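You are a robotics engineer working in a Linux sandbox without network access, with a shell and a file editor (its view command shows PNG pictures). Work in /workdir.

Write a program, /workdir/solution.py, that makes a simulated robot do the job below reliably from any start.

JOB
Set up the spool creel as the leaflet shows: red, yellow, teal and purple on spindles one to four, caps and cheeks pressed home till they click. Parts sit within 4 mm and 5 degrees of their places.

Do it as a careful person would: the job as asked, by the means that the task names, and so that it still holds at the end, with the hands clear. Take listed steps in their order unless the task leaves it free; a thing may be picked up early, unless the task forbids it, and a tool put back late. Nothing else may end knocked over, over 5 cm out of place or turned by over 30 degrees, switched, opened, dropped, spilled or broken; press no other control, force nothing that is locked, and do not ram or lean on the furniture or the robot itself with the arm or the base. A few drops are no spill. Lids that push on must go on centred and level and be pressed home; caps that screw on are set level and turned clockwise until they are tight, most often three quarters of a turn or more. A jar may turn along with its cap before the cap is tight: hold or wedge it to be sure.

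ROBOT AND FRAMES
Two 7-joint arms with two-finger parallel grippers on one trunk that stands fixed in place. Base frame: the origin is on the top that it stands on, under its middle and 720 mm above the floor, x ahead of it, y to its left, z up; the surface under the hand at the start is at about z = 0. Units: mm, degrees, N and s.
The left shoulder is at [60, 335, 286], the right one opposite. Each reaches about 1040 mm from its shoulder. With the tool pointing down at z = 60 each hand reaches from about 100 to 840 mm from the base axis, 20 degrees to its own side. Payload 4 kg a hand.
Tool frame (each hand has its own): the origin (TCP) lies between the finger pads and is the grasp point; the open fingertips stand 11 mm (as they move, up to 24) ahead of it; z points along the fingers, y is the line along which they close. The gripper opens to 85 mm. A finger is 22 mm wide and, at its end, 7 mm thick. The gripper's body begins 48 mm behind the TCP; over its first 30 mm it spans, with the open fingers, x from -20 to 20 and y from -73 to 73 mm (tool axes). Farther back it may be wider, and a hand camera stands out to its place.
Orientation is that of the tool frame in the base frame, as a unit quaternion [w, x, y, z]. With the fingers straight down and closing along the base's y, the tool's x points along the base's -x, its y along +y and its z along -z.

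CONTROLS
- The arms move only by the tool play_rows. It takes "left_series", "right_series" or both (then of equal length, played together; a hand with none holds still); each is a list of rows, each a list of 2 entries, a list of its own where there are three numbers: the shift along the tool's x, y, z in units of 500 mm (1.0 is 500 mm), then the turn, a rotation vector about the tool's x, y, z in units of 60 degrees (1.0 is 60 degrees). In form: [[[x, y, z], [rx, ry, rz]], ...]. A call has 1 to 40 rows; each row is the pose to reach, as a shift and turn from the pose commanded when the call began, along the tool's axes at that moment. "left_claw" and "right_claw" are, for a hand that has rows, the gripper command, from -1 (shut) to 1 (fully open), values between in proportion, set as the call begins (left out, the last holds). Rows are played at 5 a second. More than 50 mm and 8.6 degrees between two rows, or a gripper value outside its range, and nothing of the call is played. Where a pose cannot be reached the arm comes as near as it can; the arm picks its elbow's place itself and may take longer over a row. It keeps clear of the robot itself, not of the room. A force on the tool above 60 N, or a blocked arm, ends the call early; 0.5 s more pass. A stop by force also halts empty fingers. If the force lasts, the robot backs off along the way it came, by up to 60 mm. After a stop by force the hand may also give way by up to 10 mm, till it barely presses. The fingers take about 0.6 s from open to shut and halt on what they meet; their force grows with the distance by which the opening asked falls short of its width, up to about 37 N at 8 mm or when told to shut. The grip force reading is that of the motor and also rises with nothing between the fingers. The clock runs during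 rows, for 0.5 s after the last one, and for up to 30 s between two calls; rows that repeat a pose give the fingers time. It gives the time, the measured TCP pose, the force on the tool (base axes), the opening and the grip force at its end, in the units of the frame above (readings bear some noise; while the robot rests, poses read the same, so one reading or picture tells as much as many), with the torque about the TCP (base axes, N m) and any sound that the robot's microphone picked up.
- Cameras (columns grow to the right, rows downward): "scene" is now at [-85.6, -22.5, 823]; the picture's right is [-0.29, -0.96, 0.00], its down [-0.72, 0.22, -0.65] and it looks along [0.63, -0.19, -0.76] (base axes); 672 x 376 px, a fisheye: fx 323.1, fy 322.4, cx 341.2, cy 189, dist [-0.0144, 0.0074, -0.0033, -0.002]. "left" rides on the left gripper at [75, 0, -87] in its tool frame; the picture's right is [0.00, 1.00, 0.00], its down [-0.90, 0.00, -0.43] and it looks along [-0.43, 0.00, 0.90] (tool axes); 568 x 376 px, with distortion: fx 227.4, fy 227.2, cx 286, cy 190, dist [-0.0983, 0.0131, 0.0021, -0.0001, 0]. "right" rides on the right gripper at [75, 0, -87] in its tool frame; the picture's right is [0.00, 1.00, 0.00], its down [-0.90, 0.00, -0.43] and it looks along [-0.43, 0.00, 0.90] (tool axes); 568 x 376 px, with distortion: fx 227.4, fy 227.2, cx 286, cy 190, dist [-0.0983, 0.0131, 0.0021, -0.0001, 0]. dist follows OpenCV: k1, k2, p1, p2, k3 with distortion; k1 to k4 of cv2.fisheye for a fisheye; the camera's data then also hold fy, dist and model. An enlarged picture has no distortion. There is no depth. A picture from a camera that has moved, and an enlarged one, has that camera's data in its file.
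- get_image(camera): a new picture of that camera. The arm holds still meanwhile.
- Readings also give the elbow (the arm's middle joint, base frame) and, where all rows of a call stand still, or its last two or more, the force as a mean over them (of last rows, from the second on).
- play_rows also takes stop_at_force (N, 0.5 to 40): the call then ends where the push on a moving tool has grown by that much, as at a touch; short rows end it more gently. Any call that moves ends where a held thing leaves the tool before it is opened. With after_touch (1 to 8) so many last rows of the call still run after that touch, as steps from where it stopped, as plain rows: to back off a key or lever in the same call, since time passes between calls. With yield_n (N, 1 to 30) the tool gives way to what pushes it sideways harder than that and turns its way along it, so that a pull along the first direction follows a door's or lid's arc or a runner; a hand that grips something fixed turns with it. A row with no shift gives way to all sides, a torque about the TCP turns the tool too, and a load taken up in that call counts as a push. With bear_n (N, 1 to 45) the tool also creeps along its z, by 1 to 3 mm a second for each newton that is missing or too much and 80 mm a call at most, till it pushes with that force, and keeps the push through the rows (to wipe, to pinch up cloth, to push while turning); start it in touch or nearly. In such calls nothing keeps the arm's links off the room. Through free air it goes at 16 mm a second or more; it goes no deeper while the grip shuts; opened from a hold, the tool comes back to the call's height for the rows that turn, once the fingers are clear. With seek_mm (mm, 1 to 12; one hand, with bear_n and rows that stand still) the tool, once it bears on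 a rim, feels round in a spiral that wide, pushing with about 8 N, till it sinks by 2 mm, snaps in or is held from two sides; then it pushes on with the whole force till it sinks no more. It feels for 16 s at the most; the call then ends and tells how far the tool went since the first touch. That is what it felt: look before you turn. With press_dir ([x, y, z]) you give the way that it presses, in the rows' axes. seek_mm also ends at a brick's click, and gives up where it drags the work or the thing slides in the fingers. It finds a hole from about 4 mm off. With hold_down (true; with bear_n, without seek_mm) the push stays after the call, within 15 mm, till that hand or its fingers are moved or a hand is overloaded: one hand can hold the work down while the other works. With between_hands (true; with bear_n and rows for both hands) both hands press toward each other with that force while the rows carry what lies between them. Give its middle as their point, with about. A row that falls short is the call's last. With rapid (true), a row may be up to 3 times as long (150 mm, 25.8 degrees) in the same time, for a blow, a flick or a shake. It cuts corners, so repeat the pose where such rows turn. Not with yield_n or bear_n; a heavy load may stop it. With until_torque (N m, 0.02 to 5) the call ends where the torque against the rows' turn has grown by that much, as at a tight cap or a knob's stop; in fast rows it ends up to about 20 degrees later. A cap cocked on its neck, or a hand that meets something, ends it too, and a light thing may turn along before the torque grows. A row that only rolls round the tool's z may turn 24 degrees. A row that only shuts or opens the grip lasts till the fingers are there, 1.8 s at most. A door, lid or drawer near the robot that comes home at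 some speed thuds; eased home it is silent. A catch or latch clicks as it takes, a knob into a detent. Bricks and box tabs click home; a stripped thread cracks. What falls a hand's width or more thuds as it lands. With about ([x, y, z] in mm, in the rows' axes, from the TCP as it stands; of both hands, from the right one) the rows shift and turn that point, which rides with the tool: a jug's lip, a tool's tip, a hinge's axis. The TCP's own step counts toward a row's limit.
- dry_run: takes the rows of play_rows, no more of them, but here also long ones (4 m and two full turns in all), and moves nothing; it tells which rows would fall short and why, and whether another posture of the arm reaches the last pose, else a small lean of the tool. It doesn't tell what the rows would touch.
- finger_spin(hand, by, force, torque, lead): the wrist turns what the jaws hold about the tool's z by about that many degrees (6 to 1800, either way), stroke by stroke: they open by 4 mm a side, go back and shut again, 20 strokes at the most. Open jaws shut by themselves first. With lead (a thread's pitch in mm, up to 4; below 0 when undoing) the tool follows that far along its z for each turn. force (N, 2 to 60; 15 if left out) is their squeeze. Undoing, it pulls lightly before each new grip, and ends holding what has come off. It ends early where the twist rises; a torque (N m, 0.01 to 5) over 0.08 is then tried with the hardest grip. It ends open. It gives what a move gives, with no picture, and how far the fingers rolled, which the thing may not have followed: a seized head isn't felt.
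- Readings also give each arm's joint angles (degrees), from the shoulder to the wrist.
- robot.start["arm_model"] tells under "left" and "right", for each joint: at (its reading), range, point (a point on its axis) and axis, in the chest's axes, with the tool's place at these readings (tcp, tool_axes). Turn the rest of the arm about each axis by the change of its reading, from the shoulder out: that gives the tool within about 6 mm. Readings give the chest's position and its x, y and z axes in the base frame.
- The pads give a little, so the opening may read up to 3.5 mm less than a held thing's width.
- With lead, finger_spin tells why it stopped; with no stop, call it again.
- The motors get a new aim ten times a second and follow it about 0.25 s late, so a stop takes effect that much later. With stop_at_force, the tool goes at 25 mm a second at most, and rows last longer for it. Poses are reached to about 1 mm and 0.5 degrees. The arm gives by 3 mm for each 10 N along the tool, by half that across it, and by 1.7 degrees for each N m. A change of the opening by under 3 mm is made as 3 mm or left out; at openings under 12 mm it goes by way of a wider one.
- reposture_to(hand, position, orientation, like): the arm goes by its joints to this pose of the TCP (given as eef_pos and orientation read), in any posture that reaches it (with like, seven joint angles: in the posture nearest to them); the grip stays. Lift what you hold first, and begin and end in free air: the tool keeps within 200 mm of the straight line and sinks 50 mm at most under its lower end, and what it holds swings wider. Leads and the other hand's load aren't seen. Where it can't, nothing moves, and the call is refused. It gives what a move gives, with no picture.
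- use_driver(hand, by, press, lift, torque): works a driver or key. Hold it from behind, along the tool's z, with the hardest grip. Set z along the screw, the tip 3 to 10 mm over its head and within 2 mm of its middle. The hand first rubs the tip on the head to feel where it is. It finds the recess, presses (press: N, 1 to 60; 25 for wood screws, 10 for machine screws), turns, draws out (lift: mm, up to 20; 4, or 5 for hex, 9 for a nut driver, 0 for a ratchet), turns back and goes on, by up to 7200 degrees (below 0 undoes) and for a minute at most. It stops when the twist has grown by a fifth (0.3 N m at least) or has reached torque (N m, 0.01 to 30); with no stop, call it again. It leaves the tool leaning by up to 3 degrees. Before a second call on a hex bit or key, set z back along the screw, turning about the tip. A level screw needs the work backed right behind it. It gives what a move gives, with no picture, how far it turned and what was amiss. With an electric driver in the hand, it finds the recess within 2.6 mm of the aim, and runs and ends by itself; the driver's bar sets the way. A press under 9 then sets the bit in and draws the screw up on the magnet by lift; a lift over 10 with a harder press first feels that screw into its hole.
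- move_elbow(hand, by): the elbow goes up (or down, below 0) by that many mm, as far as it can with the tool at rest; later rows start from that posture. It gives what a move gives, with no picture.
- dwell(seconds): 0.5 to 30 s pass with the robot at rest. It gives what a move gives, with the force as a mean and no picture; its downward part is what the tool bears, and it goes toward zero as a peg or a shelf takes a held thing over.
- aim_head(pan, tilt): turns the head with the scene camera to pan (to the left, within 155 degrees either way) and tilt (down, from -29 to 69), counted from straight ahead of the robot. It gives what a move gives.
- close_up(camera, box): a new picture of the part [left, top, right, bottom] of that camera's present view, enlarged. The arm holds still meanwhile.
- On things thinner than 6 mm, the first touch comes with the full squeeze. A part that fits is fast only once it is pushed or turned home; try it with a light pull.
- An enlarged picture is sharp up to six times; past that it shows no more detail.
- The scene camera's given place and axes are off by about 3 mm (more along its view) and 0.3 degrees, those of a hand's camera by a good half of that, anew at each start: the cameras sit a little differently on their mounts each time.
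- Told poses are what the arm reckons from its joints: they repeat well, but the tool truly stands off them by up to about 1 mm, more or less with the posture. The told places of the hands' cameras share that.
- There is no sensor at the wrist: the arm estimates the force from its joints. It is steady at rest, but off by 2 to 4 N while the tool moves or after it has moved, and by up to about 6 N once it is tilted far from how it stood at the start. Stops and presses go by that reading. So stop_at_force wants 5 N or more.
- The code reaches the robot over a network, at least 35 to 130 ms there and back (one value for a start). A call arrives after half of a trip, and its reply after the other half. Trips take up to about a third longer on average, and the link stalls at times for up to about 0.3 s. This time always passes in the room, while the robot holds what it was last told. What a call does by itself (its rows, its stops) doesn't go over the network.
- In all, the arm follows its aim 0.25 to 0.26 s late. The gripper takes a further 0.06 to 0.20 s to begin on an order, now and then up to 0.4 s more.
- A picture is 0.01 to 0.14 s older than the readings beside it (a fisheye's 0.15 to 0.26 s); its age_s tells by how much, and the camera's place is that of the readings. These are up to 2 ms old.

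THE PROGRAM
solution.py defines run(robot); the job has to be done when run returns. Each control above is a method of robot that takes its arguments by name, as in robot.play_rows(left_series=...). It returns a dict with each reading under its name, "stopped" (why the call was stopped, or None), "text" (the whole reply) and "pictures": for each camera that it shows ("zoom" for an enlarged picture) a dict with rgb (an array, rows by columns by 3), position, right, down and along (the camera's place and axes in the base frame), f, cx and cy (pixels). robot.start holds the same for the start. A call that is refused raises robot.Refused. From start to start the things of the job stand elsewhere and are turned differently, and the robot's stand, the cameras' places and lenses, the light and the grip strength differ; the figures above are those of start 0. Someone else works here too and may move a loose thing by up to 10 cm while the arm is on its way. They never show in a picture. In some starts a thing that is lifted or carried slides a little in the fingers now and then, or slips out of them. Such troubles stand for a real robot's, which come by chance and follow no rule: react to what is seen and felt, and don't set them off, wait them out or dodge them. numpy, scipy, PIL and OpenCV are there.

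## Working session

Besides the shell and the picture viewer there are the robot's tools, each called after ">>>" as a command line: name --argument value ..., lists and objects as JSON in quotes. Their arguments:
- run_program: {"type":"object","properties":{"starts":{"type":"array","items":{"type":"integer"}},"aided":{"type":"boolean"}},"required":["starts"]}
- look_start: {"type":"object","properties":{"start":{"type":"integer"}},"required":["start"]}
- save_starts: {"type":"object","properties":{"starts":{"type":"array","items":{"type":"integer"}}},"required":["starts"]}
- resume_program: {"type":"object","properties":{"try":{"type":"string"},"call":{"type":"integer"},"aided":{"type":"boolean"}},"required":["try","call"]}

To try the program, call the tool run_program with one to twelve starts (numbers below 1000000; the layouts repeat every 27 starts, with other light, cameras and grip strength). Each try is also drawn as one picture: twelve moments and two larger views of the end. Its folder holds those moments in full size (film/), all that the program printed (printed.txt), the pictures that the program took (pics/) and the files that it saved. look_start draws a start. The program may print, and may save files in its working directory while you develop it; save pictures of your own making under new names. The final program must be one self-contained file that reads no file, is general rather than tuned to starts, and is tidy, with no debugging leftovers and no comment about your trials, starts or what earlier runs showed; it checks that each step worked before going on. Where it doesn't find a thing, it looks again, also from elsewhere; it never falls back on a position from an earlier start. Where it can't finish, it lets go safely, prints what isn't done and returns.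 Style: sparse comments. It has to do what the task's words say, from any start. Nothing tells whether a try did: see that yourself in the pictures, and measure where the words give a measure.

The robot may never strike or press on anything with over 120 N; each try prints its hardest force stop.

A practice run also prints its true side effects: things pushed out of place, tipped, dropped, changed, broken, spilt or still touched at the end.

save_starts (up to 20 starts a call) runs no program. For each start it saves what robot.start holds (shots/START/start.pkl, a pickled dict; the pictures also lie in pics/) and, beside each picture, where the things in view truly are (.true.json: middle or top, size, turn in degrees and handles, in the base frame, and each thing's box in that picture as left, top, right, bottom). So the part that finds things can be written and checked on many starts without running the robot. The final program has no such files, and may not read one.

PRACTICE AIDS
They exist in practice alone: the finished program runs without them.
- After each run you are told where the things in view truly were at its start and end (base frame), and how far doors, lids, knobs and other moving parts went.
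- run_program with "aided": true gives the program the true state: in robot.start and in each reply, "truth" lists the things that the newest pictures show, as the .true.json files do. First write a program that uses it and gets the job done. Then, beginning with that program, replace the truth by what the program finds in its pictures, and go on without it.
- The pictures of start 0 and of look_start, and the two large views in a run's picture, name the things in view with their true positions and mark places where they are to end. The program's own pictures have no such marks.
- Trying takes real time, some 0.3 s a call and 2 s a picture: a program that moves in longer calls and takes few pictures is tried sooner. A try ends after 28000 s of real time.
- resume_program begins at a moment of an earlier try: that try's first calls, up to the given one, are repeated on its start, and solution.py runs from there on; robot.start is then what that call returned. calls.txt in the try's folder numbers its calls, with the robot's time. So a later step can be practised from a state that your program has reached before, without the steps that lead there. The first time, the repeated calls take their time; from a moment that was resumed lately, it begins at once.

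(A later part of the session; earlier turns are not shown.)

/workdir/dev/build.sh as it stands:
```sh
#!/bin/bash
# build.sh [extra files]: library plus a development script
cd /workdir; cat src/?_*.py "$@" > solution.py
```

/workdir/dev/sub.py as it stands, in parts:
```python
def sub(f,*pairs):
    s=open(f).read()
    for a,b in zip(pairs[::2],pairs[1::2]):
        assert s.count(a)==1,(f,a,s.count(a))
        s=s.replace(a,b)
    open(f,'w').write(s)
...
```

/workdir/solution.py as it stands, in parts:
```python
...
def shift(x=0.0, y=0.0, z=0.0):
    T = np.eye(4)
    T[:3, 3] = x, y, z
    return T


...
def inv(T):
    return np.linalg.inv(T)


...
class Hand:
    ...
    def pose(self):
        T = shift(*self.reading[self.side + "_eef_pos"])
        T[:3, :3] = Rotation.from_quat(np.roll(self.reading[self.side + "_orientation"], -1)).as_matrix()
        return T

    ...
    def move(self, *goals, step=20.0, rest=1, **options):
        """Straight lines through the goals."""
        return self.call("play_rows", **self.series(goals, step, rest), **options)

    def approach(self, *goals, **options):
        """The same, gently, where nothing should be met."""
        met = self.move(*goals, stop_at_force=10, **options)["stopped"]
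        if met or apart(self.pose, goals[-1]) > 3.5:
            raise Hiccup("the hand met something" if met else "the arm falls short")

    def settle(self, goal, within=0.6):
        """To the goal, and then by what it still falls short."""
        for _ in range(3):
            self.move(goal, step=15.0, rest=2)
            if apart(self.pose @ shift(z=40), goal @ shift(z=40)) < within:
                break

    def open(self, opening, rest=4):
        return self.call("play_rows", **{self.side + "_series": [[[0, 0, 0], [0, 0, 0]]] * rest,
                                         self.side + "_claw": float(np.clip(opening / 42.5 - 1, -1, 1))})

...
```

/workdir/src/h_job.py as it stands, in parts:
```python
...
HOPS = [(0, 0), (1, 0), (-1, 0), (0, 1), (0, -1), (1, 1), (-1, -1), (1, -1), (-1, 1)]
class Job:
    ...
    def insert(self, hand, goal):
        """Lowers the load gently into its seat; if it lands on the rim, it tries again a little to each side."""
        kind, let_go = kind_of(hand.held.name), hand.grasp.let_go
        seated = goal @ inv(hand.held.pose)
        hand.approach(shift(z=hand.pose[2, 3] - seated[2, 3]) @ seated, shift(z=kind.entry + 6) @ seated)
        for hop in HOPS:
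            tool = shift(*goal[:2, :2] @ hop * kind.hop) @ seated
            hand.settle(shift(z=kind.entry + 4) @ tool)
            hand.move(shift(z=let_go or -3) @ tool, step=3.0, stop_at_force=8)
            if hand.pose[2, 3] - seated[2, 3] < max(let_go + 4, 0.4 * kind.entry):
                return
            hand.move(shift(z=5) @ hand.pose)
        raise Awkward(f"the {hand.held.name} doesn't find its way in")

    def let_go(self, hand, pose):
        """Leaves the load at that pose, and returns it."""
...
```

```bash
cd /workdir && cat dev/log.py dev/drop.py dev/err.py; ls runs | tail -20
```

```text
# ---- development logging
import pickle, time, os, traceback, sys
np.set_printoptions(precision=2, suppress=True, linewidth=220)
_LOG = open('log.txt', 'w'); _T = {'t': 0, 'n': 0, 'fit': 0, 'truth': []}
os.makedirs('fits', exist_ok=True)
def log(*a): print('%6.1f #%d' % (_T['t'], _T['n']), *a, file=_LOG, flush=True)
class Spy:
    def __init__(s, r): s.r = r; s.start = r.start; s.Refused = r.Refused
    def __getattr__(s, name):
        f = getattr(s.r, name)
        def g(**k):
            try: r = f(**k)
            except s.r.Refused as e:
                log('REFUSED', name, e); raise
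            _T['n'] += 1; _T['t'] = r.get('time_s', _T['t'])
            if r.get('truth'): _T['truth'] = r['truth']
            if name in ('play_rows', 'reposture_to'):
                side = k.get('hand') or ('left' if 'left_series' in k else 'right')
                opts = {a: (np.round(b, 2).tolist()) for a, b in k.items() if a not in ('hand', 'position', 'orientation', 'like') and 'series' not in a}
                extra = {a: b for a, b in r.items() if b and not a.startswith(('left', 'right', 'chest', 'head ', 'stopped')) and a not in ('text', 'time_s', 'pictures', 'truth')}
                lines = ['STOP' if 'changed by as much' in r['stopped'] else 'STOP ' + r['stopped'][:150]] if r['stopped'] else []
                opts.pop('press_dir', 0)
                log('  ', name[:4], side[0], sys._getframe(2).f_back.f_code.co_name, len(k.get(side + '_series', ())), opts, np.array(r[side + '_eef_pos']), 'q', np.round(r[side + '_joint angles']).astype(int), 'F', np.round(r[side + '_ft_force'], 1), 'gap', r[side + '_finger_gap'], r[side + '_grasp_force'], extra or '', ' | '.join(lines)[:400])
            return r
        return g
_fit = fit
def _overlay(view, thing, others):
    im = (255 * (view.rgb[..., ::-1] / 255.) ** .7).astype('u1').copy()
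    Pp, tn, out = thing.solid.outline(apply(inv(thing.pose), view.eye))
    seen = view.sees(apply(thing.pose, Pp + .35 * out), [thing, *others])
    for u in view.project(apply(thing.pose, Pp[seen])): cv2.circle(im, (int(round(u[0] * 16)), int(round(u[1] * 16))), 12, (255, 255, 0), -1, cv2.LINE_AA, 4)
    return im
def _spec(t):
    for n, v in list(globals().items()):
        if v is t.solid: return n, t.pose, t.name
    return [(p.middle, p.half, p.axis, p.cut, p.drawn) for p in t.solid.pieces], t.pose, t.name
def fit(views, things, spread, others=()):
    pose, share = _fit(views, things, spread, others)
    who = sys._getframe(1).f_code.co_name
    if who == 'best_fit': who = sys._getframe(2).f_code.co_name + '*'
    thing, *more = things if isinstance(things, list) else [things]
    if who != 'take_stock' and not (who == 'ranked' and (share < 0.72 or len(views) == 1 and share < 0.8)):
        _T['fit'] += 1; k = _T['fit']
        tr = _T['truth']; tr = tr.get('things', tr) if isinstance(tr, dict) else tr
        mid = thing.at(pose).middle; c = [t for t in tr if all(w in t['name'] for w in thing.name.split())]
        e = min([mid - t['centre'] for t in c], key=np.linalg.norm) if c else ''
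        log('  fit', k, who, thing.name, 'share %.2f' % share, 'moved', numbers(inv(thing.pose) @ pose), 'at', pose[:3, 3], '%.1f' % yaw_of(pose), 'err', e)
        cv2.imwrite('fits/%03d.jpg' % k, _overlay(views[-1], thing.at(pose), others), [1, 88])
        pickle.dump(dict(views=[dict(rgb=cv2.imencode('.jpg', v.rgb, [1, 97])[1], axes=v.axes, eye=v.eye, f=v.f, centre=v.centre, size=v.size, screens=[_spec(t) for t in v.screens]) for v in views], thing=_spec(thing), more=[_spec(t) for t in more], spread=spread, others=[_spec(t) for t in others]), open('fits/%03d.pkl' % k, 'wb'))
    return pose, share
def _wrap(cls, name, after=None):
    f = getattr(cls, name)
    def g(self, *a, **k):
        t0 = time.process_time()
        if not after: log(name.upper(), *[x if isinstance(x, str) else getattr(x, 'name', getattr(x, 'side', '')) for x in a])
        try: r = f(self, *a, **k)
        except Hiccup as e:
            if not hasattr(e, 'told'): log('!!', name, type(e).__name__, e); e.told = 1
            raise
        if after: log(name, '%.1fs' % (time.process_time() - t0), after(self, r, *a))
        return r
    setattr(cls, name, g)
for _n in ('step', 'take', 'fetch', 'aim', 'insert', 'recover', 'press', 'set_aside', 'inspect', 'withdraw'):
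    if hasattr(Job, _n): _wrap(Job, _n)
for _n in ('calibrate', 'study_rack', 'hunt', 'examine', 'find_fallen'): _wrap(Lookout, _n)
_wrap(Bench, 'take_stock', lambda b, r, *a: ' '.join('%s%.2f@%d,%d,%d' % (p.name[:3], b.scores.get(p, 0), *p.pose[:3, 3]) for p in b.loose))
_wrap(Planner, 'pick', lambda p, r, *a: (round(r[0], 1), r[1].side, r[2].round().tolist(), 'spin', round(yaw_of(r[3])), 'tilt', round(180 - lean_of(r[4].pose)), 'w', r[4].width) if len(r) > 1 else 'none')
_wrap(Lookout, 'calibrate', lambda j, r, h: numbers(h.correction))
_wrap(Job, 'insert', lambda j, r, h, g: 'height %.1f' % (h.load.pose[2, 3] - g[2, 3]))
_wrap(Job, 'attempt', lambda j, r, *a: 'ok')
_wrap(Lookout, 'examine', lambda j, r, h, p: 'off %.1f %s' % (min(misplacement(p, j.bench.base.pose @ s) for n, s in STEPS if n == p.name), p.name))
def _dump(job):
    b = job.bench
    d = dict(n=_T['n'], start={k: v for k, v in job.lookout.robot.start.items() if k in ('arm_model', 'chest position', 'chest axes')},
             pictures={k: {a: (c.shape if a == 'rgb' else c) for a, c in dict(p).items()} for k, p in job.lookout.robot.start['pictures'].items()},
             fixtures={k: _spec(t) for k, t in b.fixtures.items()}, spots=b.spots, unseen=b.unseen, studied=b.rack_studied,
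             hands=[(h.correction, h.calibrated) for h in job.hands], scores=[b.scores.get(p, 1) for p in b.loose],
             **{k: [_spec(t) for t in getattr(b, k)] for k in ('room', 'loose', 'racked', 'fallen', 'placed')})
    os.makedirs('state', exist_ok=True); pickle.dump(d, open('state/%d.pkl' % _T['n'], 'wb'))
def _unspec(s):
    sol, pose, name = s
    return Thing(globals()[sol] if isinstance(sol, str) else Solid(*[Piece(*zip(m - h, m + h), axis=a, cut=c, drawn=d) for m, h, a, c, d in sol]), pose, name)
def _load(job):
    d, b = _STATE, job.bench
    b.fixtures = {k: _unspec(t) for k, t in d['fixtures'].items()}; b.spots, b.unseen = d['spots'], d['unseen']
    for k in ('room', 'loose', 'racked', 'fallen', 'placed'): setattr(b, k, [_unspec(t) for t in d.get(k, ())])
    b.rack_studied = d.get('studied', False)
    b.scores = {**dict(zip(b.loose, d['scores'])), **{k: 9 for k in b.fixtures}}
    for h, (c, ok) in zip(job.hands, d['hands']): h.correction, h.calibrated = c, ok
    _T['n'] = d['n']
_step = Job.step
def _step2(self, *a):
    _dump(self); return _step(self, *a)
Job.step = _step2
_STATE = None
_run = run
def run(robot):
    spy = Spy(robot)
    if _STATE:
        spy.start = {**robot.start, **_STATE['start'], 'pictures': {k: {**p, 'rgb': np.zeros(p['rgb'], 'u1')} for k, p in _STATE['pictures'].items()}}
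        _init = Job.__init__
        def _init2(job, r): _init(job, r); _load(job)
        Job.__init__ = _init2
    try: _run(spy)
    except Exception:
        log(traceback.format_exc()); print(traceback.format_exc()[-300:])
    print('sim %.0f s, %d calls, cpu %.0f' % (_T['t'], _T['n'], time.process_time()))
_rng = None; _travel = Planner.travel; _done = set(); _P = dict(washer=.3, spool=.5, cap=.3, cheek=.6, reed=0, bar=.6)
def _travel2(self, hand, goal):
    n = len(self.bench.placed)
    if hand.held and n not in _done:
        _done.add(n)
        if _rng.uniform() < _P[hand.held.name.split()[-1]]:
            way = next(w for w in self.ways(hand, goal) if self.is_free(hand, w))
            q = np.concatenate([np.linspace(a, b, 10)[1:] for a, b in zip(way, way[1:])]); k = _rng.integers(len(q))
            _travel(self, hand, q[k]); load, hand.held = hand.load, None
            log('DROP', load.name, load.middle); hand.open(hand.gap + 20, rest=3); hand.open(0)
            raise Lost(load, 'was dropped')
    return _travel(self, hand, goal)
Planner.travel = _travel2
_run1 = run
def run(robot):
    global _rng
    _rng = np.random.default_rng(int(abs(robot.start['left_eef_pos'][0] * 10))); _run1(robot)
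_rng = np.random.default_rng(1); _aim = Job.aim; _done = set()
def _aim2(self, hand, seat):
    goal = _aim(self, hand, seat)
    if id(seat) in _done: return goal
    _done.add(id(seat))
    size = dict(washer=3.5, spool=4, cap=3.5, cheek=2.2, reed=3, bar=3.5)[hand.held.name.split()[-1]]
    a = _rng.uniform(0, 7) ; e = size * np.array([np.cos(a), np.sin(a)])
    log('ERR', hand.held.name, e @ goal[:2, :2])
    return shift(*e) @ goal
Job.aim = _aim2
_run1 = run
def run(robot):
    global _rng
    _rng = np.random.default_rng(int(abs(robot.start['left_eef_pos'][0] * 10))); _run1(robot)
021_start10
021_start11
021_start12
021_start13
021_start14
021_start15
021_start16
021_start9
022_start10
022_start13
022_start15
022_start16
022_start17
022_start18
022_start19
022_start9
023_start10
024_start10
024_start19
024_start3
```

```bash
cd /workdir && cat dev/lg.sh; grep -n -E 'INSERT|insert|ERR|!!' runs/024_start10/log.txt | cut -c1-200 | head -90
```

```text
#!/bin/bash
# lg.sh RUN FROM_PATTERN [TO_PATTERN]
awk -v a="$2" -v b="${3:-zzzz}" '$0~a{p=1} p&&$0~b{exit} p' /workdir/runs/$1/log.txt | sed -E "s/q \[[^]]*\]//; s/ +/ /g; s/\[ /[/g; s/stop_at_force/saf/; s/ \{\}//; s/^ ?[0-9.]+ //" | cut -c1-${W:-190}
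58:  96.6 #44 ERR washer [2.54 2.41]
59:  96.6 #44 INSERT right 
62: 102.9 #47    play r insert 31 {'stop_at_force': 8} [365.7 -54.5 134.6] q [  73   38   17   99   21   62 -129] F [0.1 0.4 1.6] gap 37.5 29.1  STOP
63: 103.9 #48    play r insert 2 {} [366.8 -54.1 139.6] q [  73   38   17   98   21   63 -129] F [0.6 0.4 0.1] gap 37.5 28.8  
66: 107.6 #51    play r insert 31 {'stop_at_force': 8} [365.2 -51.5 134.6] q [  74   38   17   98   21   63 -129] F [-0.5  1.7  2.6] gap 37.5 28.4  STOP
67: 108.6 #52    play r insert 2 {} [364.9 -52.4 139.8] q [  74   38   17   98   21   63 -129] F [-1.5  1.5  1.1] gap 37.5 28.8  
69: 111.2 #54    play r insert 31 {'stop_at_force': 8} [367.4 -56.1 134.6] q [  73   38   17   99   21   62 -130] F [-0.6  0.8  1.7] gap 37.5 28.6  STOP
70: 112.2 #55    play r insert 2 {} [367.5 -56.3 139.8] q [  74   37   17   99   21   62 -130] F [-0.2  2.1  0.2] gap 37.5 29.2  
73: 115.9 #58    play r insert 31 {'stop_at_force': 8} [363.6 -55.6 134.7] q [  74   37   17  100   21   62 -130] F [-0.8  3.3  1.4] gap 37.5 29.0  STOP
74: 116.9 #59    play r insert 2 {} [363.7 -56.  139.9] q [  74   37   17  100   21   62 -129] F [0.  1.  1.4] gap 37.5 28.8  
76: 119.5 #61    play r insert 31 {'stop_at_force': 8} [368.  -53.1 134.5] q [  74   38   17   99   21   62 -130] F [-0.6 -0.2  1.5] gap 37.5 29.2  STOP
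77: 120.5 #62    play r insert 2 {} [368.1 -52.8 139.1] q [  74   38   17   98   21   63 -129] F [-1.6 -0.4  1.6] gap 37.5 28.5  
81: 125.4 #66    play r insert 31 {'stop_at_force': 8} [362.9 -52.8 134.6] q [  74   38   17   99   21   62 -130] F [1.  0.2 1.3] gap 37.5 29.1  STOP
82: 126.4 #67    play r insert 2 {} [363.  -53.3 139.4] q [  74   37   17   99   21   63 -129] F [-1.3  0.8 -0.8] gap 37.5 28.7  
84: 134.3 #69    play r insert 31 {'stop_at_force': 8} [369.1 -55.   51.4] q [  73   47   18  101   21   51 -133] F [-0.9  0.5  1. ] gap 37.5 29.2  
85: 134.3 #69 insert 0.1s height 5.7
116: 181.4 #91 ERR washer [ 2.18 -2.74]
117: 181.4 #91 INSERT left 
120: 189.4 #94    play l insert 31 {'stop_at_force': 8} [ 361.6 -132.   133. ] q [  78   40    3   98   53   47 -118] F [-2.4  2.6  0. ] gap 35.3 28.7  STOP
121: 190.4 #95    play l insert 2 {} [ 361.6 -131.9  137.5] q [  78   39    2   98   53   48 -117] F [-3.   2.3 -0.2] gap 35.3 28.7  
125: 195.4 #99    play l insert 31 {'stop_at_force': 8} [ 358.6 -132.5  132.8] q [  79   40    3   98   53   48 -118] F [-4.9  3.1  1.9] gap 35.3 28.2  STOP
126: 196.4 #100    play l insert 2 {} [ 358.6 -131.8  137.5] q [  79   39    2   98   53   48 -117] F [-5.3  2.4  0.1] gap 35.3 28.9  
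130: 201.4 #104    play l insert 31 {'stop_at_force': 8} [ 364.3 -131.9  132.9] q [  79   40    3   98   54   47 -118] F [-4.9  1.   1.5] gap 35.3 28.8  STOP
131: 202.4 #105    play l insert 2 {} [ 364.4 -131.6  137.3] q [  79   40    3   98   53   48 -117] F [-3.2  2.6  1.4] gap 35.3 28.6  
134: 206.3 #108    play l insert 31 {'stop_at_force': 8} [ 361.6 -134.7  132.6] q [  79   40    3   98   53   48 -118] F [-4.5  1.9  0.2] gap 35.3 28.5  STOP
135: 207.3 #109    play l insert 2 {} [ 361.2 -135.1  137.8] q [  79   40    3   97   52   48 -116] F [-2.5  3.  -0.6] gap 35.3 29.3  
137: 209.9 #111    play l insert 31 {'stop_at_force': 8} [ 361.7 -129.6  132.7] q [  79   40    4   99   54   46 -118] F [-2.1  3.1  1.4] gap 35.3 28.3  STOP
138: 210.9 #112    play l insert 2 {} [ 362.1 -129.4  137.5] q [  79   39    3   99   54   47 -118] F [-3.5  1.4  0.5] gap 35.3 28.2  
141: 214.7 #115    play l insert 31 {'stop_at_force': 8} [ 360.  -134.9  132.9] q [  79   40    3   98   52   48 -117] F [-3.2  1.6  0.7] gap 35.3 28.5  STOP
142: 215.7 #116    play l insert 2 {} [ 360.1 -134.5  138.2] q [  79   40    3   97   52   48 -116] F [-3.   1.5 -0.4] gap 35.3 28.8  
144: 218.3 #118    play l insert 31 {'stop_at_force': 8} [ 364.1 -129.6  132.7] q [  79   40    4   99   54   46 -118] F [-2.2  3.   1.4] gap 35.3 28.8  STOP
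145: 219.2 #119    play l insert 2 {} [ 364.4 -130.3  137.7] q [  79   39    4   99   53   47 -117] F [-2.7  2.  -0.4] gap 35.3 28.4  
148: 223.0 #122    play l insert 31 {'stop_at_force': 8} [ 358.7 -130.1  132.7] q [  80   40    4   99   53   47 -118] F [-3.4  2.2  3. ] gap 35.3 29.1  STOP
149: 224.0 #123    play l insert 2 {} [ 359.1 -129.8  137.4] q [  80   39    4   99   53   47 -118] F [-3.5  1.6  0.8] gap 35.3 28.3  
151: 231.9 #125    play l insert 31 {'stop_at_force': 8} [ 364.3 -135.1   49.7] q [  82   49    8  100   58   38 -128] F [-3.3  3.1 -0.1] gap 35.3 28.8  
152: 231.9 #125 insert 0.1s height 6.4
181: 269.0 #145 ERR washer [0.72 3.43]
182: 269.0 #145 INSERT right 
185: 275.3 #148    play r insert 25 {'stop_at_force': 8} [ 382.5 -202.8  137.6] q [ 52  22  40 121 -21  44 123] F [ 0.1  1.1 -0.3] gap 37.5 29.1  STOP
186: 276.3 #149    play r insert 2 {} [ 382.3 -202.6  142.6] q [ 52  21  40 120 -20  45 123] F [ 0.  -0.3 -1.2] gap 37.5 29.0  
188: 278.9 #151    play r insert 25 {'stop_at_force': 8} [ 384.1 -205.   137.8] q [ 52  22  40 120 -20  44 122] F [ 0.   0.4 -1.6] gap 37.5 28.7  STOP
189: 279.8 #152    play r insert 2 {} [ 384.1 -205.   142.4] q [ 52  22  40 120 -20  45 122] F [-0.5  0.  -1.7] gap 37.5 28.7  
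191: 282.4 #154    play r insert 25 {'stop_at_force': 8} [ 380.7 -201.4  137.7] q [ 51  22  39 121 -20  44 122] F [ 1.3  1.6 -0.6] gap 37.5 28.6  STOP
192: 283.4 #155    play r insert 2 {} [ 381.7 -201.7  142.8] q [ 52  21  39 120 -20  45 122] F [ 0.3  2.6 -1.4] gap 37.5 28.8  
194: 285.9 #157    play r insert 25 {'stop_at_force': 8} [ 384.  -201.5  137.5] q [ 51  22  38 120 -20  44 122] F [0.1 1.8 0.7] gap 37.5 28.5  STOP
195: 286.9 #158    play r insert 2 {} [ 385.1 -201.5  143. ] q [ 51  21  39 120 -20  45 122] F [ 0.5  3.2 -0.7] gap 37.5 29.4  
198: 291.6 #161    play r insert 25 {'stop_at_force': 8} [ 379.7 -204.3  120.5] q [ 49  24  37 122 -21  40 124] F [-1.5 -0.1 -0.5] gap 37.5 28.4  STOP
199: 292.6 #162    play r insert 2 {} [ 379.8 -204.5  126.4] q [ 49  23  37 122 -21  42 124] F [-2.7  0.  -2. ] gap 37.5 28.5  
202: 296.5 #165    play r insert 25 {'stop_at_force': 8} [ 386.  -203.6  137.5] q [ 49  22  37 120 -19  43 122] F [-0.3  2.1  0.3] gap 37.5 28.8  STOP
203: 297.4 #166    play r insert 2 {} [ 385.9 -203.7  142.8] q [ 50  21  37 120 -18  44 121] F [ 0.6  2.  -0.9] gap 37.5 28.7  
205: 300.1 #168    play r insert 24 {'stop_at_force': 8} [ 379.3 -202.8  136.3] q [ 50  21  37 121 -19  43 120] F [ 1.9 -1.5  1.6] gap 37.5 29.7  STOP
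206: 301.0 #169    play r insert 2 {} [ 378.8 -202.7  140.9] q [ 50  21  37 121 -18  44 120] F [0.4 1.3 0. ] gap 37.5 29.1  
210: 305.9 #173    play r insert 25 {'stop_at_force': 8} [ 381.6 -206.7  137.6] q [ 48  21  36 121 -18  43 122] F [0.6 1.4 0.9] gap 37.5 29.0  STOP
211: 306.9 #174    play r insert 2 {} [ 381.4 -206.8  142.8] q [ 49  20  36 120 -18  44 121] F [ 0.5  0.5 -2.1] gap 37.5 28.8  
213: 309.4 #176    play r insert 24 {'stop_at_force': 8} [ 383.8 -198.8  137.5] q [ 49  21  35 120 -18  43 120] F [-0.9  2.   1.4] gap 37.5 29.1  STOP
214: 310.4 #177    play r insert 2 {} [ 383.7 -199.1  142.9] q [ 49  21  36 120 -18  44 119] F [0.3 1.7 0.1] gap 37.5 29.2  
215: 310.4 #177 !! insert Awkward the washer doesn't find its way in
247: 355.9 #202 INSERT left 
252: 369.2 #207    play l insert 24 {'stop_at_force': 8} [ 378.6 -204.8   73.8] q [58 55 -2 63  1 62 58] F [-1.3  0.6  1.5] gap 37.5 28.7  
253: 369.2 #207 insert 0.0s height 25.3
284: 403.6 #229 ERR washer [-0.51 -3.46]
285: 403.6 #229 INSERT right 
288: 410.0 #232    play r insert 31 {'stop_at_force': 8} [ 382.3 -285.1  134.6] q [-29  31 -16 115 -23  56 137] F [-1.4  0.7 -1.7] gap 37.5 28.7  STOP
289: 411.0 #233    play r insert 2 {} [ 381.8 -284.6  139.6] q [-29  30 -16 114 -23  56 137] F [-0.5  1.4 -1.2] gap 37.5 28.8  
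291: 413.6 #235    play r insert 31 {'stop_at_force': 8} [ 382.4 -287.8  134.5] q [-30  32 -16 114 -23  56 137] F [-0.5  1.6 -1.9] gap 37.5 28.7  STOP
292: 414.5 #236    play r insert 2 {} [ 382.7 -287.9  139.5] q [-30  31 -16 114 -23  57 137] F [-0.7  1.5 -2.1] gap 37.5 28.7  
294: 417.1 #238    play r insert 31 {'stop_at_force': 8} [ 382.  -282.7  134.2] q [-29  31 -17 115 -23  55 137] F [-1.7  0.8 -1.4] gap 37.5 28.9  STOP
295: 418.1 #239    play r insert 2 {} [ 381.  -282.4  139.6] q [-30  30 -17 115 -23  56 137] F [-2.   1.2 -2.1] gap 37.5 28.8  
297: 426.0 #241    play r insert 31 {'stop_at_force': 8} [ 384.4 -283.9   51.2] q [-30  43 -18 117 -23  42 142] F [-0.3  3.1 -2.1] gap 37.5 28.8  
298: 426.0 #241 insert 0.0s height 5.8
327: 457.2 #261 ERR red spool [-1.45  3.73]
328: 457.2 #261 INSERT left 
332: 465.0 #265    play l insert 32 {'stop_at_force': 8} [371.4 -62.5 176. ] q [ 41  35  -5  84 -11  64 109] F [0.6 0.8 0.8] gap 50.7 29.2  STOP
333: 465.9 #266    play l insert 2 {} [371.5 -62.5 181. ] q [ 41  35  -5  84 -11  65 109] F [ 2.2  1.3 -1.4] gap 50.7 28.1  
337: 471.0 #270    play l insert 32 {'stop_at_force': 8} [373.8 -61.3 175.9] q [ 41  35  -5  84 -11  65 109] F [-1.1 -0.2  1.5] gap 50.7 28.7  STOP
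338: 471.9 #271    play l insert 2 {} [373.9 -61.2 180.9] q [ 40  35  -5  84 -11  65 109] F [-1.6  0.3 -0.1] gap 50.7 29.1  
341: 475.8 #274    play l insert 32 {'stop_at_force': 8} [368.5 -64.6 175.9] q [ 41  35  -5  84 -10  65 107] F [-1.   1.2  0.2] gap 50.7 28.8  STOP
342: 476.8 #275    play l insert 2 {} [368.5 -64.7 180.6] q [ 41  35  -5  84 -10  65 107] F [ 0.1  0.8 -1.5] gap 50.7 29.2  
346: 481.8 #279    play l insert 32 {'stop_at_force': 8} [370.  -59.9 175.7] q [ 41  35  -5  85 -10  64 108] F [0.2 0.5 1.2] gap 50.7 28.7  STOP
347: 482.7 #280    play l insert 2 {} [369.8 -60.8 180.7] q [ 41  34  -5  84 -10  65 107] F [ 0.4  1.5 -0.8] gap 50.7 28.9  
350: 486.6 #283    play l insert 32 {'stop_at_force': 8} [372.2 -64.7 175.7] q [ 40  35  -6  84 -10  64 108] F [-0.2 -0.3  1.3] gap 50.7 28.4  STOP
351: 487.5 #284    play l insert 2 {} [372.7 -64.8 180.6] q [ 40  35  -6  84 -10  64 107] F [-0.7  0.9 -1.3] gap 50.7 28.9  
353: 490.3 #286    play l insert 32 {'stop_at_force': 8} [372.1 -58.8 175.6] q [ 40  35  -6  85 -10  64 108] F [0.1 0.3 1.9] gap 50.7 28.5  STOP
354: 491.2 #287    play l insert 2 {} [372.2 -58.7 180.6] q [ 40  34  -6  84 -10  65 108] F [-0.1  1.1 -1. ] gap 50.7 28.3  
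356: 494.0 #289    play l insert 32 {'stop_at_force': 8} [370.  -66.  175.6] q [ 40  35  -6  84 -10  64 107] F [-0.6  2.2 -0.1] gap 50.7 28.7  STOP
357: 495.0 #290    play l insert 2 {} [371.1 -66.  180.9] q [ 40  35  -7  84 -10  64 107] F [-0.8  0.9 -0.7] gap 50.7 29.0  
360: 504.3 #293    play l insert 32 {'stop_at_force': 8} [374.6 -63.7  89.6] q [ 39  42  -8  89  -9  52 109] F [2.8 1.2 2.2] gap 50.7 28.8  
361: 504.3 #293 insert 0.1s height -2.1
396: 538.0 #316 ERR yellow spool [2.16 3.37]
397: 538.0 #316 INSERT right 
```

View /workdir/start0/pics/000_scene.png

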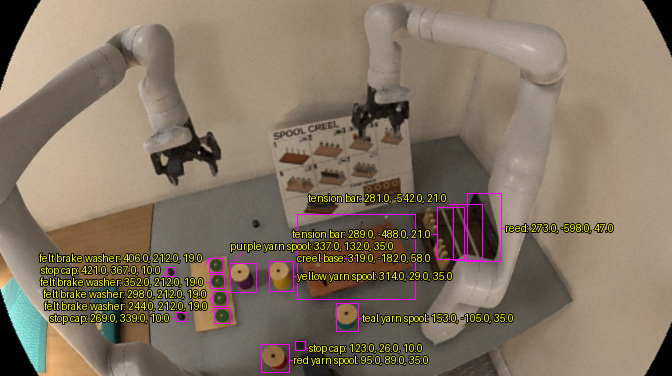

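```bash
cd /workdir && cat dev/sub.py && python3 - <<'E'
import sys; sys.path.insert(0,'dev')
from sub import *
sub('src/h_job.py', '''        seated = goal @ inv(hand.held.pose)
        hand.approach(shift(z=hand.pose[2, 3] - seated[2, 3]) @ seated, shift(z=kind.entry + 6) @ seated)
        for hop in HOPS:
            tool = shift(*goal[:2, :2] @ hop * kind.hop) @ seated
            hand.settle(shift(z=kind.entry + 4) @ tool)
            hand.move(shift(z=let_go or -3) @ tool, step=3.0, stop_at_force=8)
            if hand.pose[2, 3] - seated[2, 3] < max(let_go + 4, 0.4 * kind.entry):
                return
''', '''        seated = goal @ inv(hand.held.pose)
        inside, deep = seated[2, 3] + kind.entry - 10, seated[2, 3] + max(let_go + 4, 0.4 * kind.entry)
        hand.approach(shift(z=hand.pose[2, 3] - seated[2, 3]) @ seated, shift(z=kind.entry + 6) @ seated)
        for hop in HOPS:
            tool = shift(*goal[:2, :2] @ hop * kind.hop) @ seated
            hand.settle(shift(z=kind.entry + 4) @ tool)
            hand.move(shift(z=let_go or -3) @ tool, step=3.0, stop_at_force=8)
            if deep < hand.pose[2, 3] < inside:
                hand.move(shift(z=seated[2, 3] + let_go - hand.pose[2, 3]) @ hand.pose, step=3.0, stop_at_force=15, yield_n=3)
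            if hand.pose[2, 3] < deep:
                return
''')
E
dev/build.sh dev/log.py dev/drop.py && python3 -c "import ast;ast.parse(open('solution.py').read())"
```

```text
def sub(f,*pairs):
    s=open(f).read()
    for a,b in zip(pairs[::2],pairs[1::2]):
        assert s.count(a)==1,(f,a,s.count(a))
        s=s.replace(a,b)
    open(f,'w').write(s)
def between(f,a,b,new):
    s=open(f).read(); i=s.index(a); j=s.index(b,i) if b else len(s)
    open(f,'w').write(s[:i]+new+s[j:])
```

>>> run_program --starts '[27,28,29,30]' --aided true

```text
start 27: the program ran to its end; ended at 2390 s after 1173 calls; force stops 0; side effects: none; picture: runs/025_start27/film.png
truly, at the start (base frame, mm): creel base middle [319.0, -182.0, 58.0], turned -89.0 degrees; felt brake washer middle [244.0, 212.0, 19.0], turned -90.0 degrees; red yarn spool middle [95.0, 89.0, 35.0], turned -173.0 degrees; felt brake washer middle [298.0, 212.0, 19.0], turned -90.0 degrees; yellow yarn spool middle [314.0, 29.0, 35.0], turned -17.0 degrees; felt brake washer middle [352.0, 212.0, 19.0], turned -90.0 degrees; teal yarn spool middle [153.0, -105.0, 35.0], turned 117.0 degrees; felt brake washer middle [406.0, 212.0, 19.0], turned -90.0 degrees; purple yarn spool middle [337.0, 132.0, 35.0], turned 86.0 degrees; tension bar middle [289.0, -488.0, 21.0], turned -99.0 degrees; tension bar middle [281.0, -543.0, 21.0], turned -99.0 degrees; reed middle [272.0, -598.0, 47.0], turned -9.0 degrees; stop cap middle [421.0, 367.0, 10.0], turned -92.0 degrees; stop cap middle [123.0, 25.0, 10.0], turned 32.0 degrees; stop cap middle [526.0, 72.0, 10.0], turned 118.0 degrees; stop cap middle [269.0, 339.0, 10.0], turned -72.0 degrees
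truly, at the end (base frame, mm): creel base middle [319.0, -182.0, 58.0], turned -89.0 degrees; felt brake washer middle [368.0, -286.0, 28.0], turned -146.0 degrees; red yarn spool middle [364.0, -75.0, 65.0], turned 114.0 degrees; felt brake washer middle [364.0, -76.0, 28.0], turned 52.0 degrees; yellow yarn spool middle [366.0, -146.0, 65.0], turned -171.0 degrees; felt brake washer middle [366.0, -216.0, 28.0], turned -99.0 degrees; teal yarn spool middle [368.0, -215.0, 65.0], turned -108.0 degrees; felt brake washer middle [366.0, -146.0, 28.0], turned 66.0 degrees; purple yarn spool middle [368.0, -285.0, 65.0], turned 57.0 degrees; tension bar middle [289.0, -488.0, 21.0], turned -99.0 degrees; tension bar middle [281.0, -543.0, 21.0], turned -99.0 degrees; reed middle [272.0, -598.0, 47.0], turned -9.0 degrees; stop cap middle [364.0, -76.0, 113.0], turned -167.0 degrees; stop cap middle [367.0, -216.0, 113.0], turned -57.0 degrees; stop cap middle [365.0, -146.0, 113.0], turned 68.0 degrees; stop cap middle [368.0, -286.0, 113.0], turned -55.0 degrees
Stopped: the cheek lies where the fingers can't take it.
Not done: cheek, reed, bar, bar.
sim 2390 s, 1173 calls, cpu 211

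start 28: the program ran to its end; ended at 759 s after 328 calls; force stops 0; side effects: none; picture: runs/025_start28/film.png
truly, at the start (base frame, mm): creel base middle [247.0, -164.0, 58.0], turned 98.0 degrees; felt brake washer middle [248.0, 219.0, 19.0], turned -94.0 degrees; red yarn spool middle [125.0, 65.0, 35.0], turned -139.0 degrees; felt brake washer middle [302.0, 215.0, 19.0], turned -94.0 degrees; yellow yarn spool middle [254.0, 63.0, 35.0], turned 51.0 degrees; felt brake washer middle [356.0, 211.0, 19.0], turned -94.0 degrees; teal yarn spool middle [510.0, 88.0, 35.0], turned -104.0 degrees; felt brake washer middle [410.0, 207.0, 19.0], turned -94.0 degrees; purple yarn spool middle [428.0, 61.0, 35.0], turned -25.0 degrees; tension bar middle [319.0, -486.0, 21.0], turned -87.0 degrees; tension bar middle [322.0, -541.0, 21.0], turned -87.0 degrees; reed middle [326.0, -597.0, 47.0], turned 3.0 degrees; stop cap middle [477.0, 226.0, 10.0], turned -26.0 degrees; stop cap middle [109.0, 254.0, 10.0], turned -82.0 degrees; stop cap middle [389.0, 369.0, 10.0], turned 95.0 degrees; stop cap middle [173.0, 151.0, 10.0], turned 41.0 degrees
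truly, at the end (base frame, mm): creel base middle [247.0, -164.0, 58.0], turned 98.0 degrees; red yarn spool middle [214.0, -275.0, 65.0], turned -28.0 degrees; yellow yarn spool middle [205.0, -206.0, 65.0], turned 119.0 degrees; felt brake washer middle [196.0, -135.0, 28.0], turned -89.0 degrees; teal yarn spool middle [197.0, -136.0, 65.0], turned -139.0 degrees; felt brake washer middle [187.0, -67.0, 28.0], turned -134.0 degrees; purple yarn spool middle [310.0, 16.0, 24.0], turned -104.0 degrees; tension bar middle [319.0, -486.0, 21.0], turned -87.0 degrees; tension bar middle [322.0, -541.0, 21.0], turned -87.0 degrees; reed middle [326.0, -597.0, 47.0], turned 3.0 degrees; stop cap middle [477.0, 226.0, 10.0], turned -26.0 degrees; stop cap middle [109.0, 254.0, 10.0], turned -82.0 degrees; stop cap middle [389.0, 369.0, 10.0], turned 95.0 degrees; stop cap middle [173.0, 151.0, 10.0], turned 41.0 degrees; slotted cheek middle [250.0, -421.0, 43.0], turned -87.0 degrees; slotted cheek middle [360.0, -414.0, 43.0], turned -87.0 degrees
Stopped: the purple spool lies where the fingers can't take it.
Not done: purple spool, cap, cap, cap, cap, cheek, cheek, reed, bar, bar.
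sim 759 s, 328 calls, cpu 77

start 29: the program ran to its end; ended at 607 s after 264 calls; force stops 0; side effects: none; picture: runs/025_start29/film.png
truly, at the start (base frame, mm): creel base middle [178.0, -84.0, 58.0], turned -89.0 degrees; felt brake washer middle [244.0, 312.0, 19.0], turned -90.0 degrees; red yarn spool middle [328.0, 12.0, 35.0], turned 36.0 degrees; felt brake washer middle [298.0, 312.0, 19.0], turned -90.0 degrees; yellow yarn spool middle [392.0, 145.0, 35.0], turned 176.0 degrees; felt brake washer middle [352.0, 312.0, 19.0], turned -90.0 degrees; teal yarn spool middle [174.0, 209.0, 35.0], turned 172.0 degrees; felt brake washer middle [406.0, 312.0, 19.0], turned -90.0 degrees; purple yarn spool middle [171.0, 372.0, 35.0], turned 98.0 degrees; tension bar middle [299.0, -391.0, 21.0], turned -95.0 degrees; tension bar middle [294.0, -445.0, 21.0], turned -95.0 degrees; reed middle [290.0, -501.0, 47.0], turned -5.0 degrees; stop cap middle [340.0, 425.0, 10.0], turned -79.0 degrees; stop cap middle [257.0, 245.0, 10.0], turned 30.0 degrees; stop cap middle [243.0, 430.0, 10.0], turned -171.0 degrees; stop cap middle [482.0, 331.0, 10.0], turned 49.0 degrees
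truly, at the end (base frame, mm): creel base middle [178.0, -84.0, 58.0], turned -89.0 degrees; felt brake washer middle [226.0, -188.0, 28.0], turned -59.0 degrees; red yarn spool middle [224.0, 21.0, 65.0], turned 156.0 degrees; felt brake washer middle [225.0, -118.0, 28.0], turned -62.0 degrees; yellow yarn spool middle [360.0, 40.0, 35.0], turned -102.0 degrees; felt brake washer middle [224.0, 22.0, 28.0], turned -77.0 degrees; teal yarn spool middle [174.0, 209.0, 35.0], turned 172.0 degrees; felt brake washer middle [225.0, -48.0, 28.0], turned -156.0 degrees; purple yarn spool middle [171.0, 372.0, 35.0], turned 98.0 degrees; tension bar middle [299.0, -391.0, 21.0], turned -95.0 degrees; tension bar middle [294.0, -445.0, 21.0], turned -95.0 degrees; reed middle [290.0, -501.0, 47.0], turned -5.0 degrees; stop cap middle [340.0, 425.0, 10.0], turned -79.0 degrees; stop cap middle [257.0, 245.0, 10.0], turned 30.0 degrees; stop cap middle [243.0, 430.0, 10.0], turned -171.0 degrees; stop cap middle [482.0, 331.0, 10.0], turned 49.0 degrees
Stopped: the arm finds no free way.
Not done: yellow spool, teal spool, purple spool, cap, cap, cap, cap, cheek, cheek, reed, bar, bar.
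sim 607 s, 264 calls, cpu 39

start 30: the program ran to its end; ended at 629 s after 244 calls; force stops 0; side effects: none; picture: runs/025_start30/film.png
truly, at the start (base frame, mm): creel base middle [338.0, 94.0, 58.0], turned -90.0 degrees; felt brake washer middle [244.0, 462.0, 19.0], turned -90.0 degrees; red yarn spool middle [179.0, 242.0, 35.0], turned 104.0 degrees; felt brake washer middle [298.0, 462.0, 19.0], turned -90.0 degrees; yellow yarn spool middle [264.0, 338.0, 35.0], turned 65.0 degrees; felt brake washer middle [352.0, 462.0, 19.0], turned -90.0 degrees; teal yarn spool middle [171.0, 117.0, 35.0], turned -57.0 degrees; felt brake washer middle [406.0, 462.0, 19.0], turned -90.0 degrees; purple yarn spool middle [262.0, 611.0, 35.0], turned -137.0 degrees; tension bar middle [271.0, -238.0, 21.0], turned -76.0 degrees; tension bar middle [284.0, -291.0, 21.0], turned -76.0 degrees; reed middle [297.0, -345.0, 47.0], turned 14.0 degrees; stop cap middle [338.0, 300.0, 10.0], turned -146.0 degrees; stop cap middle [369.0, 369.0, 10.0], turned -12.0 degrees; stop cap middle [362.0, 609.0, 10.0], turned -31.0 degrees; stop cap middle [586.0, 420.0, 10.0], turned 137.0 degrees
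truly, at the end (base frame, mm): creel base middle [338.0, 94.0, 58.0], turned -90.0 degrees; felt brake washer middle [385.0, 128.0, 28.0], turned -180.0 degrees; red yarn spool middle [444.0, 202.0, 24.0], turned 1.0 degrees; felt brake washer middle [385.0, 59.0, 28.0], turned 163.0 degrees; yellow yarn spool middle [264.0, 338.0, 35.0], turned 65.0 degrees; felt brake washer middle [384.0, 199.0, 28.0], turned -57.0 degrees; teal yarn spool middle [171.0, 117.0, 35.0], turned -57.0 degrees; felt brake washer middle [386.0, -11.0, 28.0], turned -83.0 degrees; purple yarn spool middle [262.0, 611.0, 35.0], turned -137.0 degrees; tension bar middle [271.0, -238.0, 21.0], turned -76.0 degrees; tension bar middle [284.0, -291.0, 21.0], turned -76.0 degrees; reed middle [297.0, -345.0, 47.0], turned 14.0 degrees; stop cap middle [338.0, 300.0, 10.0], turned -146.0 degrees; stop cap middle [369.0, 369.0, 10.0], turned -12.0 degrees; stop cap middle [362.0, 609.0, 10.0], turned -31.0 degrees; stop cap middle [586.0, 420.0, 10.0], turned 137.0 degrees
Stopped: the red spool lies where the fingers can't take it.
Not done: red spool, yellow spool, teal spool, purple spool, cap, cap, cap, cap, cheek, cheek, reed, bar, bar.
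sim 629 s, 244 calls, cpu 61
```

```bash
cd /workdir && for s in 27 28 29 30; do echo == $s; grep -E '!!|DROP|STEP|pick|SET_ASIDE' runs/025_start$s/log.txt | cut -c1-170 | awk '{k=$3 $4 $5 $6; if(k==p){c++}else{if(c)print "   x" c; c=0; print}; p=k}' | tail -42; done
```

```text
== 27
1524.8 #855 pick 0.7s (np.float64(14.9), 'right', [53.0, 27.0, -30.0, 105.0, 7.0, 61.0, 139.0], 'spin', 45, 'tilt', 12, 'w', 21)
1586.8 #891 STEP cap 
1586.8 #891 pick 0.7s (np.float64(14.5), 'right', [69.0, 53.0, -0.0, 49.0, -8.0, 68.0, 38.0], 'spin', -75, 'tilt', 12, 'w', 21)
1638.2 #924 STEP cheek 
1641.2 #926 pick 0.1s (np.float64(8.7), 'right', [-20.0, 2.0, -0.0, 127.0, 3.0, 63.0, 11.0], 'spin', 180, 'tilt', 12, 'w', 12)
1680.1 #946 STEP cheek 
1680.1 #946 pick 0.1s (np.float64(5.5), 'right', [-17.0, 15.0, -0.0, 111.0, 2.0, 66.0, 8.0], 'spin', 180, 'tilt', 12, 'w', 12)
1700.2 #956 DROP cheek [ 282.6  -334.34  176.13]
1703.4 #958 !! aim Lost the cheek was dropped
1716.8 #962 pick 0.0s none
   x64
1716.8 #962 !! take Lost the cheek lies where the fingers can't take it
1733.3 #967 pick 0.0s none
   x64
1733.3 #967 !! take Lost the cheek lies where the fingers can't take it
1752.3 #972 pick 0.0s none
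   x64
1752.3 #972 !! take Lost the cheek lies where the fingers can't take it
1811.4 #991 pick 0.0s none
   x64
1811.4 #991 !! take Lost the cheek lies where the fingers can't take it
1878.2 #1010 pick 0.0s none
   x64
1878.2 #1010 !! take Lost the cheek lies where the fingers can't take it
1957.2 #1032 pick 0.0s none
   x64
1957.2 #1032 !! take Lost the cheek lies where the fingers can't take it
2023.9 #1053 pick 0.0s none
   x64
2023.9 #1053 !! take Lost the cheek lies where the fingers can't take it
2145.7 #1089 pick 0.0s none
   x64
2145.7 #1089 !! take Lost the cheek lies where the fingers can't take it
2220.4 #1113 pick 0.0s none
   x64
2220.4 #1113 !! take Lost the cheek lies where the fingers can't take it
2269.7 #1134 pick 0.0s none
   x64
2269.7 #1134 !! take Lost the cheek lies where the fingers can't take it
2380.0 #1168 pick 0.0s none
   x64
2380.0 #1168 !! take Lost the cheek lies where the fingers can't take it
== 28
 683.2 #305 pick 0.2s none
 683.2 #305 pick 0.1s none
   x1
 683.2 #305 pick 0.2s none
   x1
 683.2 #305 pick 0.1s none
   x7
 683.2 #305 !! take Lost the purple spool lies where the fingers can't take it
 711.0 #315 pick 0.1s none
   x3
 711.0 #315 pick 0.2s none
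 711.0 #315 pick 0.1s none
   x1
 711.0 #315 pick 0.2s none
   x1
 711.0 #315 pick 0.1s none
   x7
 711.0 #315 !! take Lost the purple spool lies where the fingers can't take it
 731.5 #320 pick 0.1s none
 731.5 #320 pick 0.2s none
 731.5 #320 pick 0.1s none
   x1
 731.5 #320 pick 0.2s none
 731.5 #320 pick 0.1s none
   x1
 731.5 #320 pick 0.2s none
   x1
 731.5 #320 pick 0.1s none
   x7
 731.5 #320 !! take Lost the purple spool lies where the fingers can't take it
 746.6 #325 pick 0.2s none
   x1
 746.6 #325 pick 0.1s none
   x1
 746.6 #325 pick 0.2s none
 746.6 #325 pick 0.1s none
   x1
 746.6 #325 pick 0.2s none
   x1
 746.6 #325 pick 0.1s none
   x7
 746.6 #325 !! take Lost the purple spool lies where the fingers can't take it
== 29
   0.0 #0 STEP washer 
  77.0 #29 pick 0.3s (np.float64(16.4), 'left', [-31.0, 41.0, -45.0, 100.0, 13.0, 79.0, 146.0], 'spin', 15, 'tilt', 32, 'w', 38)
 113.8 #43 DROP washer [268.44  79.15 141.39]
 117.5 #45 !! aim Lost the washer was dropped
 137.7 #54 pick 0.2s (np.float64(31.3), 'right', [83.0, 33.0, 30.0, 94.0, -19.0, 58.0, 28.0], 'spin', -105, 'tilt', 0, 'w', 38)
 173.0 #74 STEP washer 
 173.0 #74 pick 0.3s (np.float64(20.0), 'left', [-39.0, 42.0, -30.0, 97.0, -10.0, 73.0, 136.0], 'spin', 60, 'tilt', 40, 'w', 38)
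 219.5 #98 STEP washer 
 219.5 #98 pick 0.3s (np.float64(20.6), 'right', [52.0, 64.0, -0.0, 41.0, -40.0, 84.0, 106.0], 'spin', -30, 'tilt', 40, 'w', 38)
 264.7 #121 STEP washer 
 264.7 #121 pick 0.3s (np.float64(15.8), 'right', [59.0, 50.0, -0.0, 66.0, -36.0, 61.0, 93.0], 'spin', -45, 'tilt', 32, 'w', 38)
 304.2 #143 STEP red spool 
 304.2 #143 pick 0.3s (np.float64(2.3), 'right', [36.0, 29.0, -15.0, 91.0, -2.0, 69.0, 132.0], 'spin', 0, 'tilt', 12, 'w', 51.5)
 325.6 #154 DROP red spool [272.27  42.53 173.74]
 329.2 #156 !! aim Lost the red spool was dropped
 346.1 #163 pick 0.1s (np.float64(31.3), 'left', [83.0, 21.0, 15.0, 124.0, 50.0, 39.0, -118.0], 'spin', 0, 'tilt', 55, 'w', 49)
 391.0 #184 STEP yellow spool 
 391.0 #184 pick 0.3s (np.float64(2.4), 'left', [32.0, 25.0, 0.0, 97.0, 3.0, 70.0, 12.0], 'spin', 135, 'tilt', 12, 'w', 51.5)
 410.0 #194 !! fetch Lost the yellow spool slipped out of the fingers
 421.9 #198 pick 0.3s (np.float64(25.4), 'left', [-19.0, 57.0, -30.0, 73.0, -14.0, 94.0, 134.0], 'spin', 0, 'tilt', 35, 'w', 49)
 448.7 #208 !! fetch Lost the yellow spool slipped out of the fingers
 471.0 #217 pick 0.3s (np.float64(25.0), 'left', [-36.0, 73.0, -75.0, 79.0, 16.0, 89.0, 103.0], 'spin', 0, 'tilt', 35, 'w', 49)
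 507.1 #231 DROP yellow spool [431.1  189.55 237.56]
 510.8 #233 !! aim Lost the yellow spool was dropped
 534.9 #242 pick 0.3s (np.float64(40.0), 'left', [3.0, 44.0, -45.0, 92.0, 14.0, 87.0, -33.0], 'spin', -180, 'tilt', 55, 'w', 49)
 567.5 #254 !! aim Hiccup the arm finds no free way
   x8
 567.5 #254 SET_ASIDE left 
== 30
   x10
 503.6 #210 !! take Lost the red spool lies where the fingers can't take it
 520.7 #216 pick 0.2s none
   x1
 520.7 #216 pick 0.1s none
 520.7 #216 pick 0.2s none
 520.7 #216 pick 0.1s none
 520.7 #216 pick 0.2s none
 520.7 #216 pick 0.1s none
 520.7 #216 pick 0.2s none
 520.7 #216 pick 0.1s none
   x8
 520.7 #216 !! take Lost the red spool lies where the fingers can't take it
 543.4 #221 pick 0.1s none
 543.4 #221 pick 0.2s none
 543.4 #221 pick 0.1s none
 543.4 #221 pick 0.2s none
 543.4 #221 pick 0.1s none
   x12
 543.4 #221 !! take Lost the red spool lies where the fingers can't take it
 578.2 #229 pick 0.2s none
   x1
 578.2 #229 pick 0.1s none
 578.2 #229 pick 0.2s none
 578.2 #229 pick 0.1s none
 578.2 #229 pick 0.2s none
 578.2 #229 pick 0.1s none
   x10
 578.2 #229 !! take Lost the red spool lies where the fingers can't take it
 595.9 #234 pick 0.1s none
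   x2
 595.9 #234 pick 0.2s none
 595.9 #234 pick 0.1s none
   x12
 595.9 #234 !! take Lost the red spool lies where the fingers can't take it
 614.0 #240 pick 0.1s none
 614.0 #240 pick 0.2s none
 614.0 #240 pick 0.1s none
 614.0 #240 pick 0.2s none
 614.0 #240 pick 0.1s none
   x12
 614.0 #240 !! take Lost the red spool lies where the fingers can't take it
```

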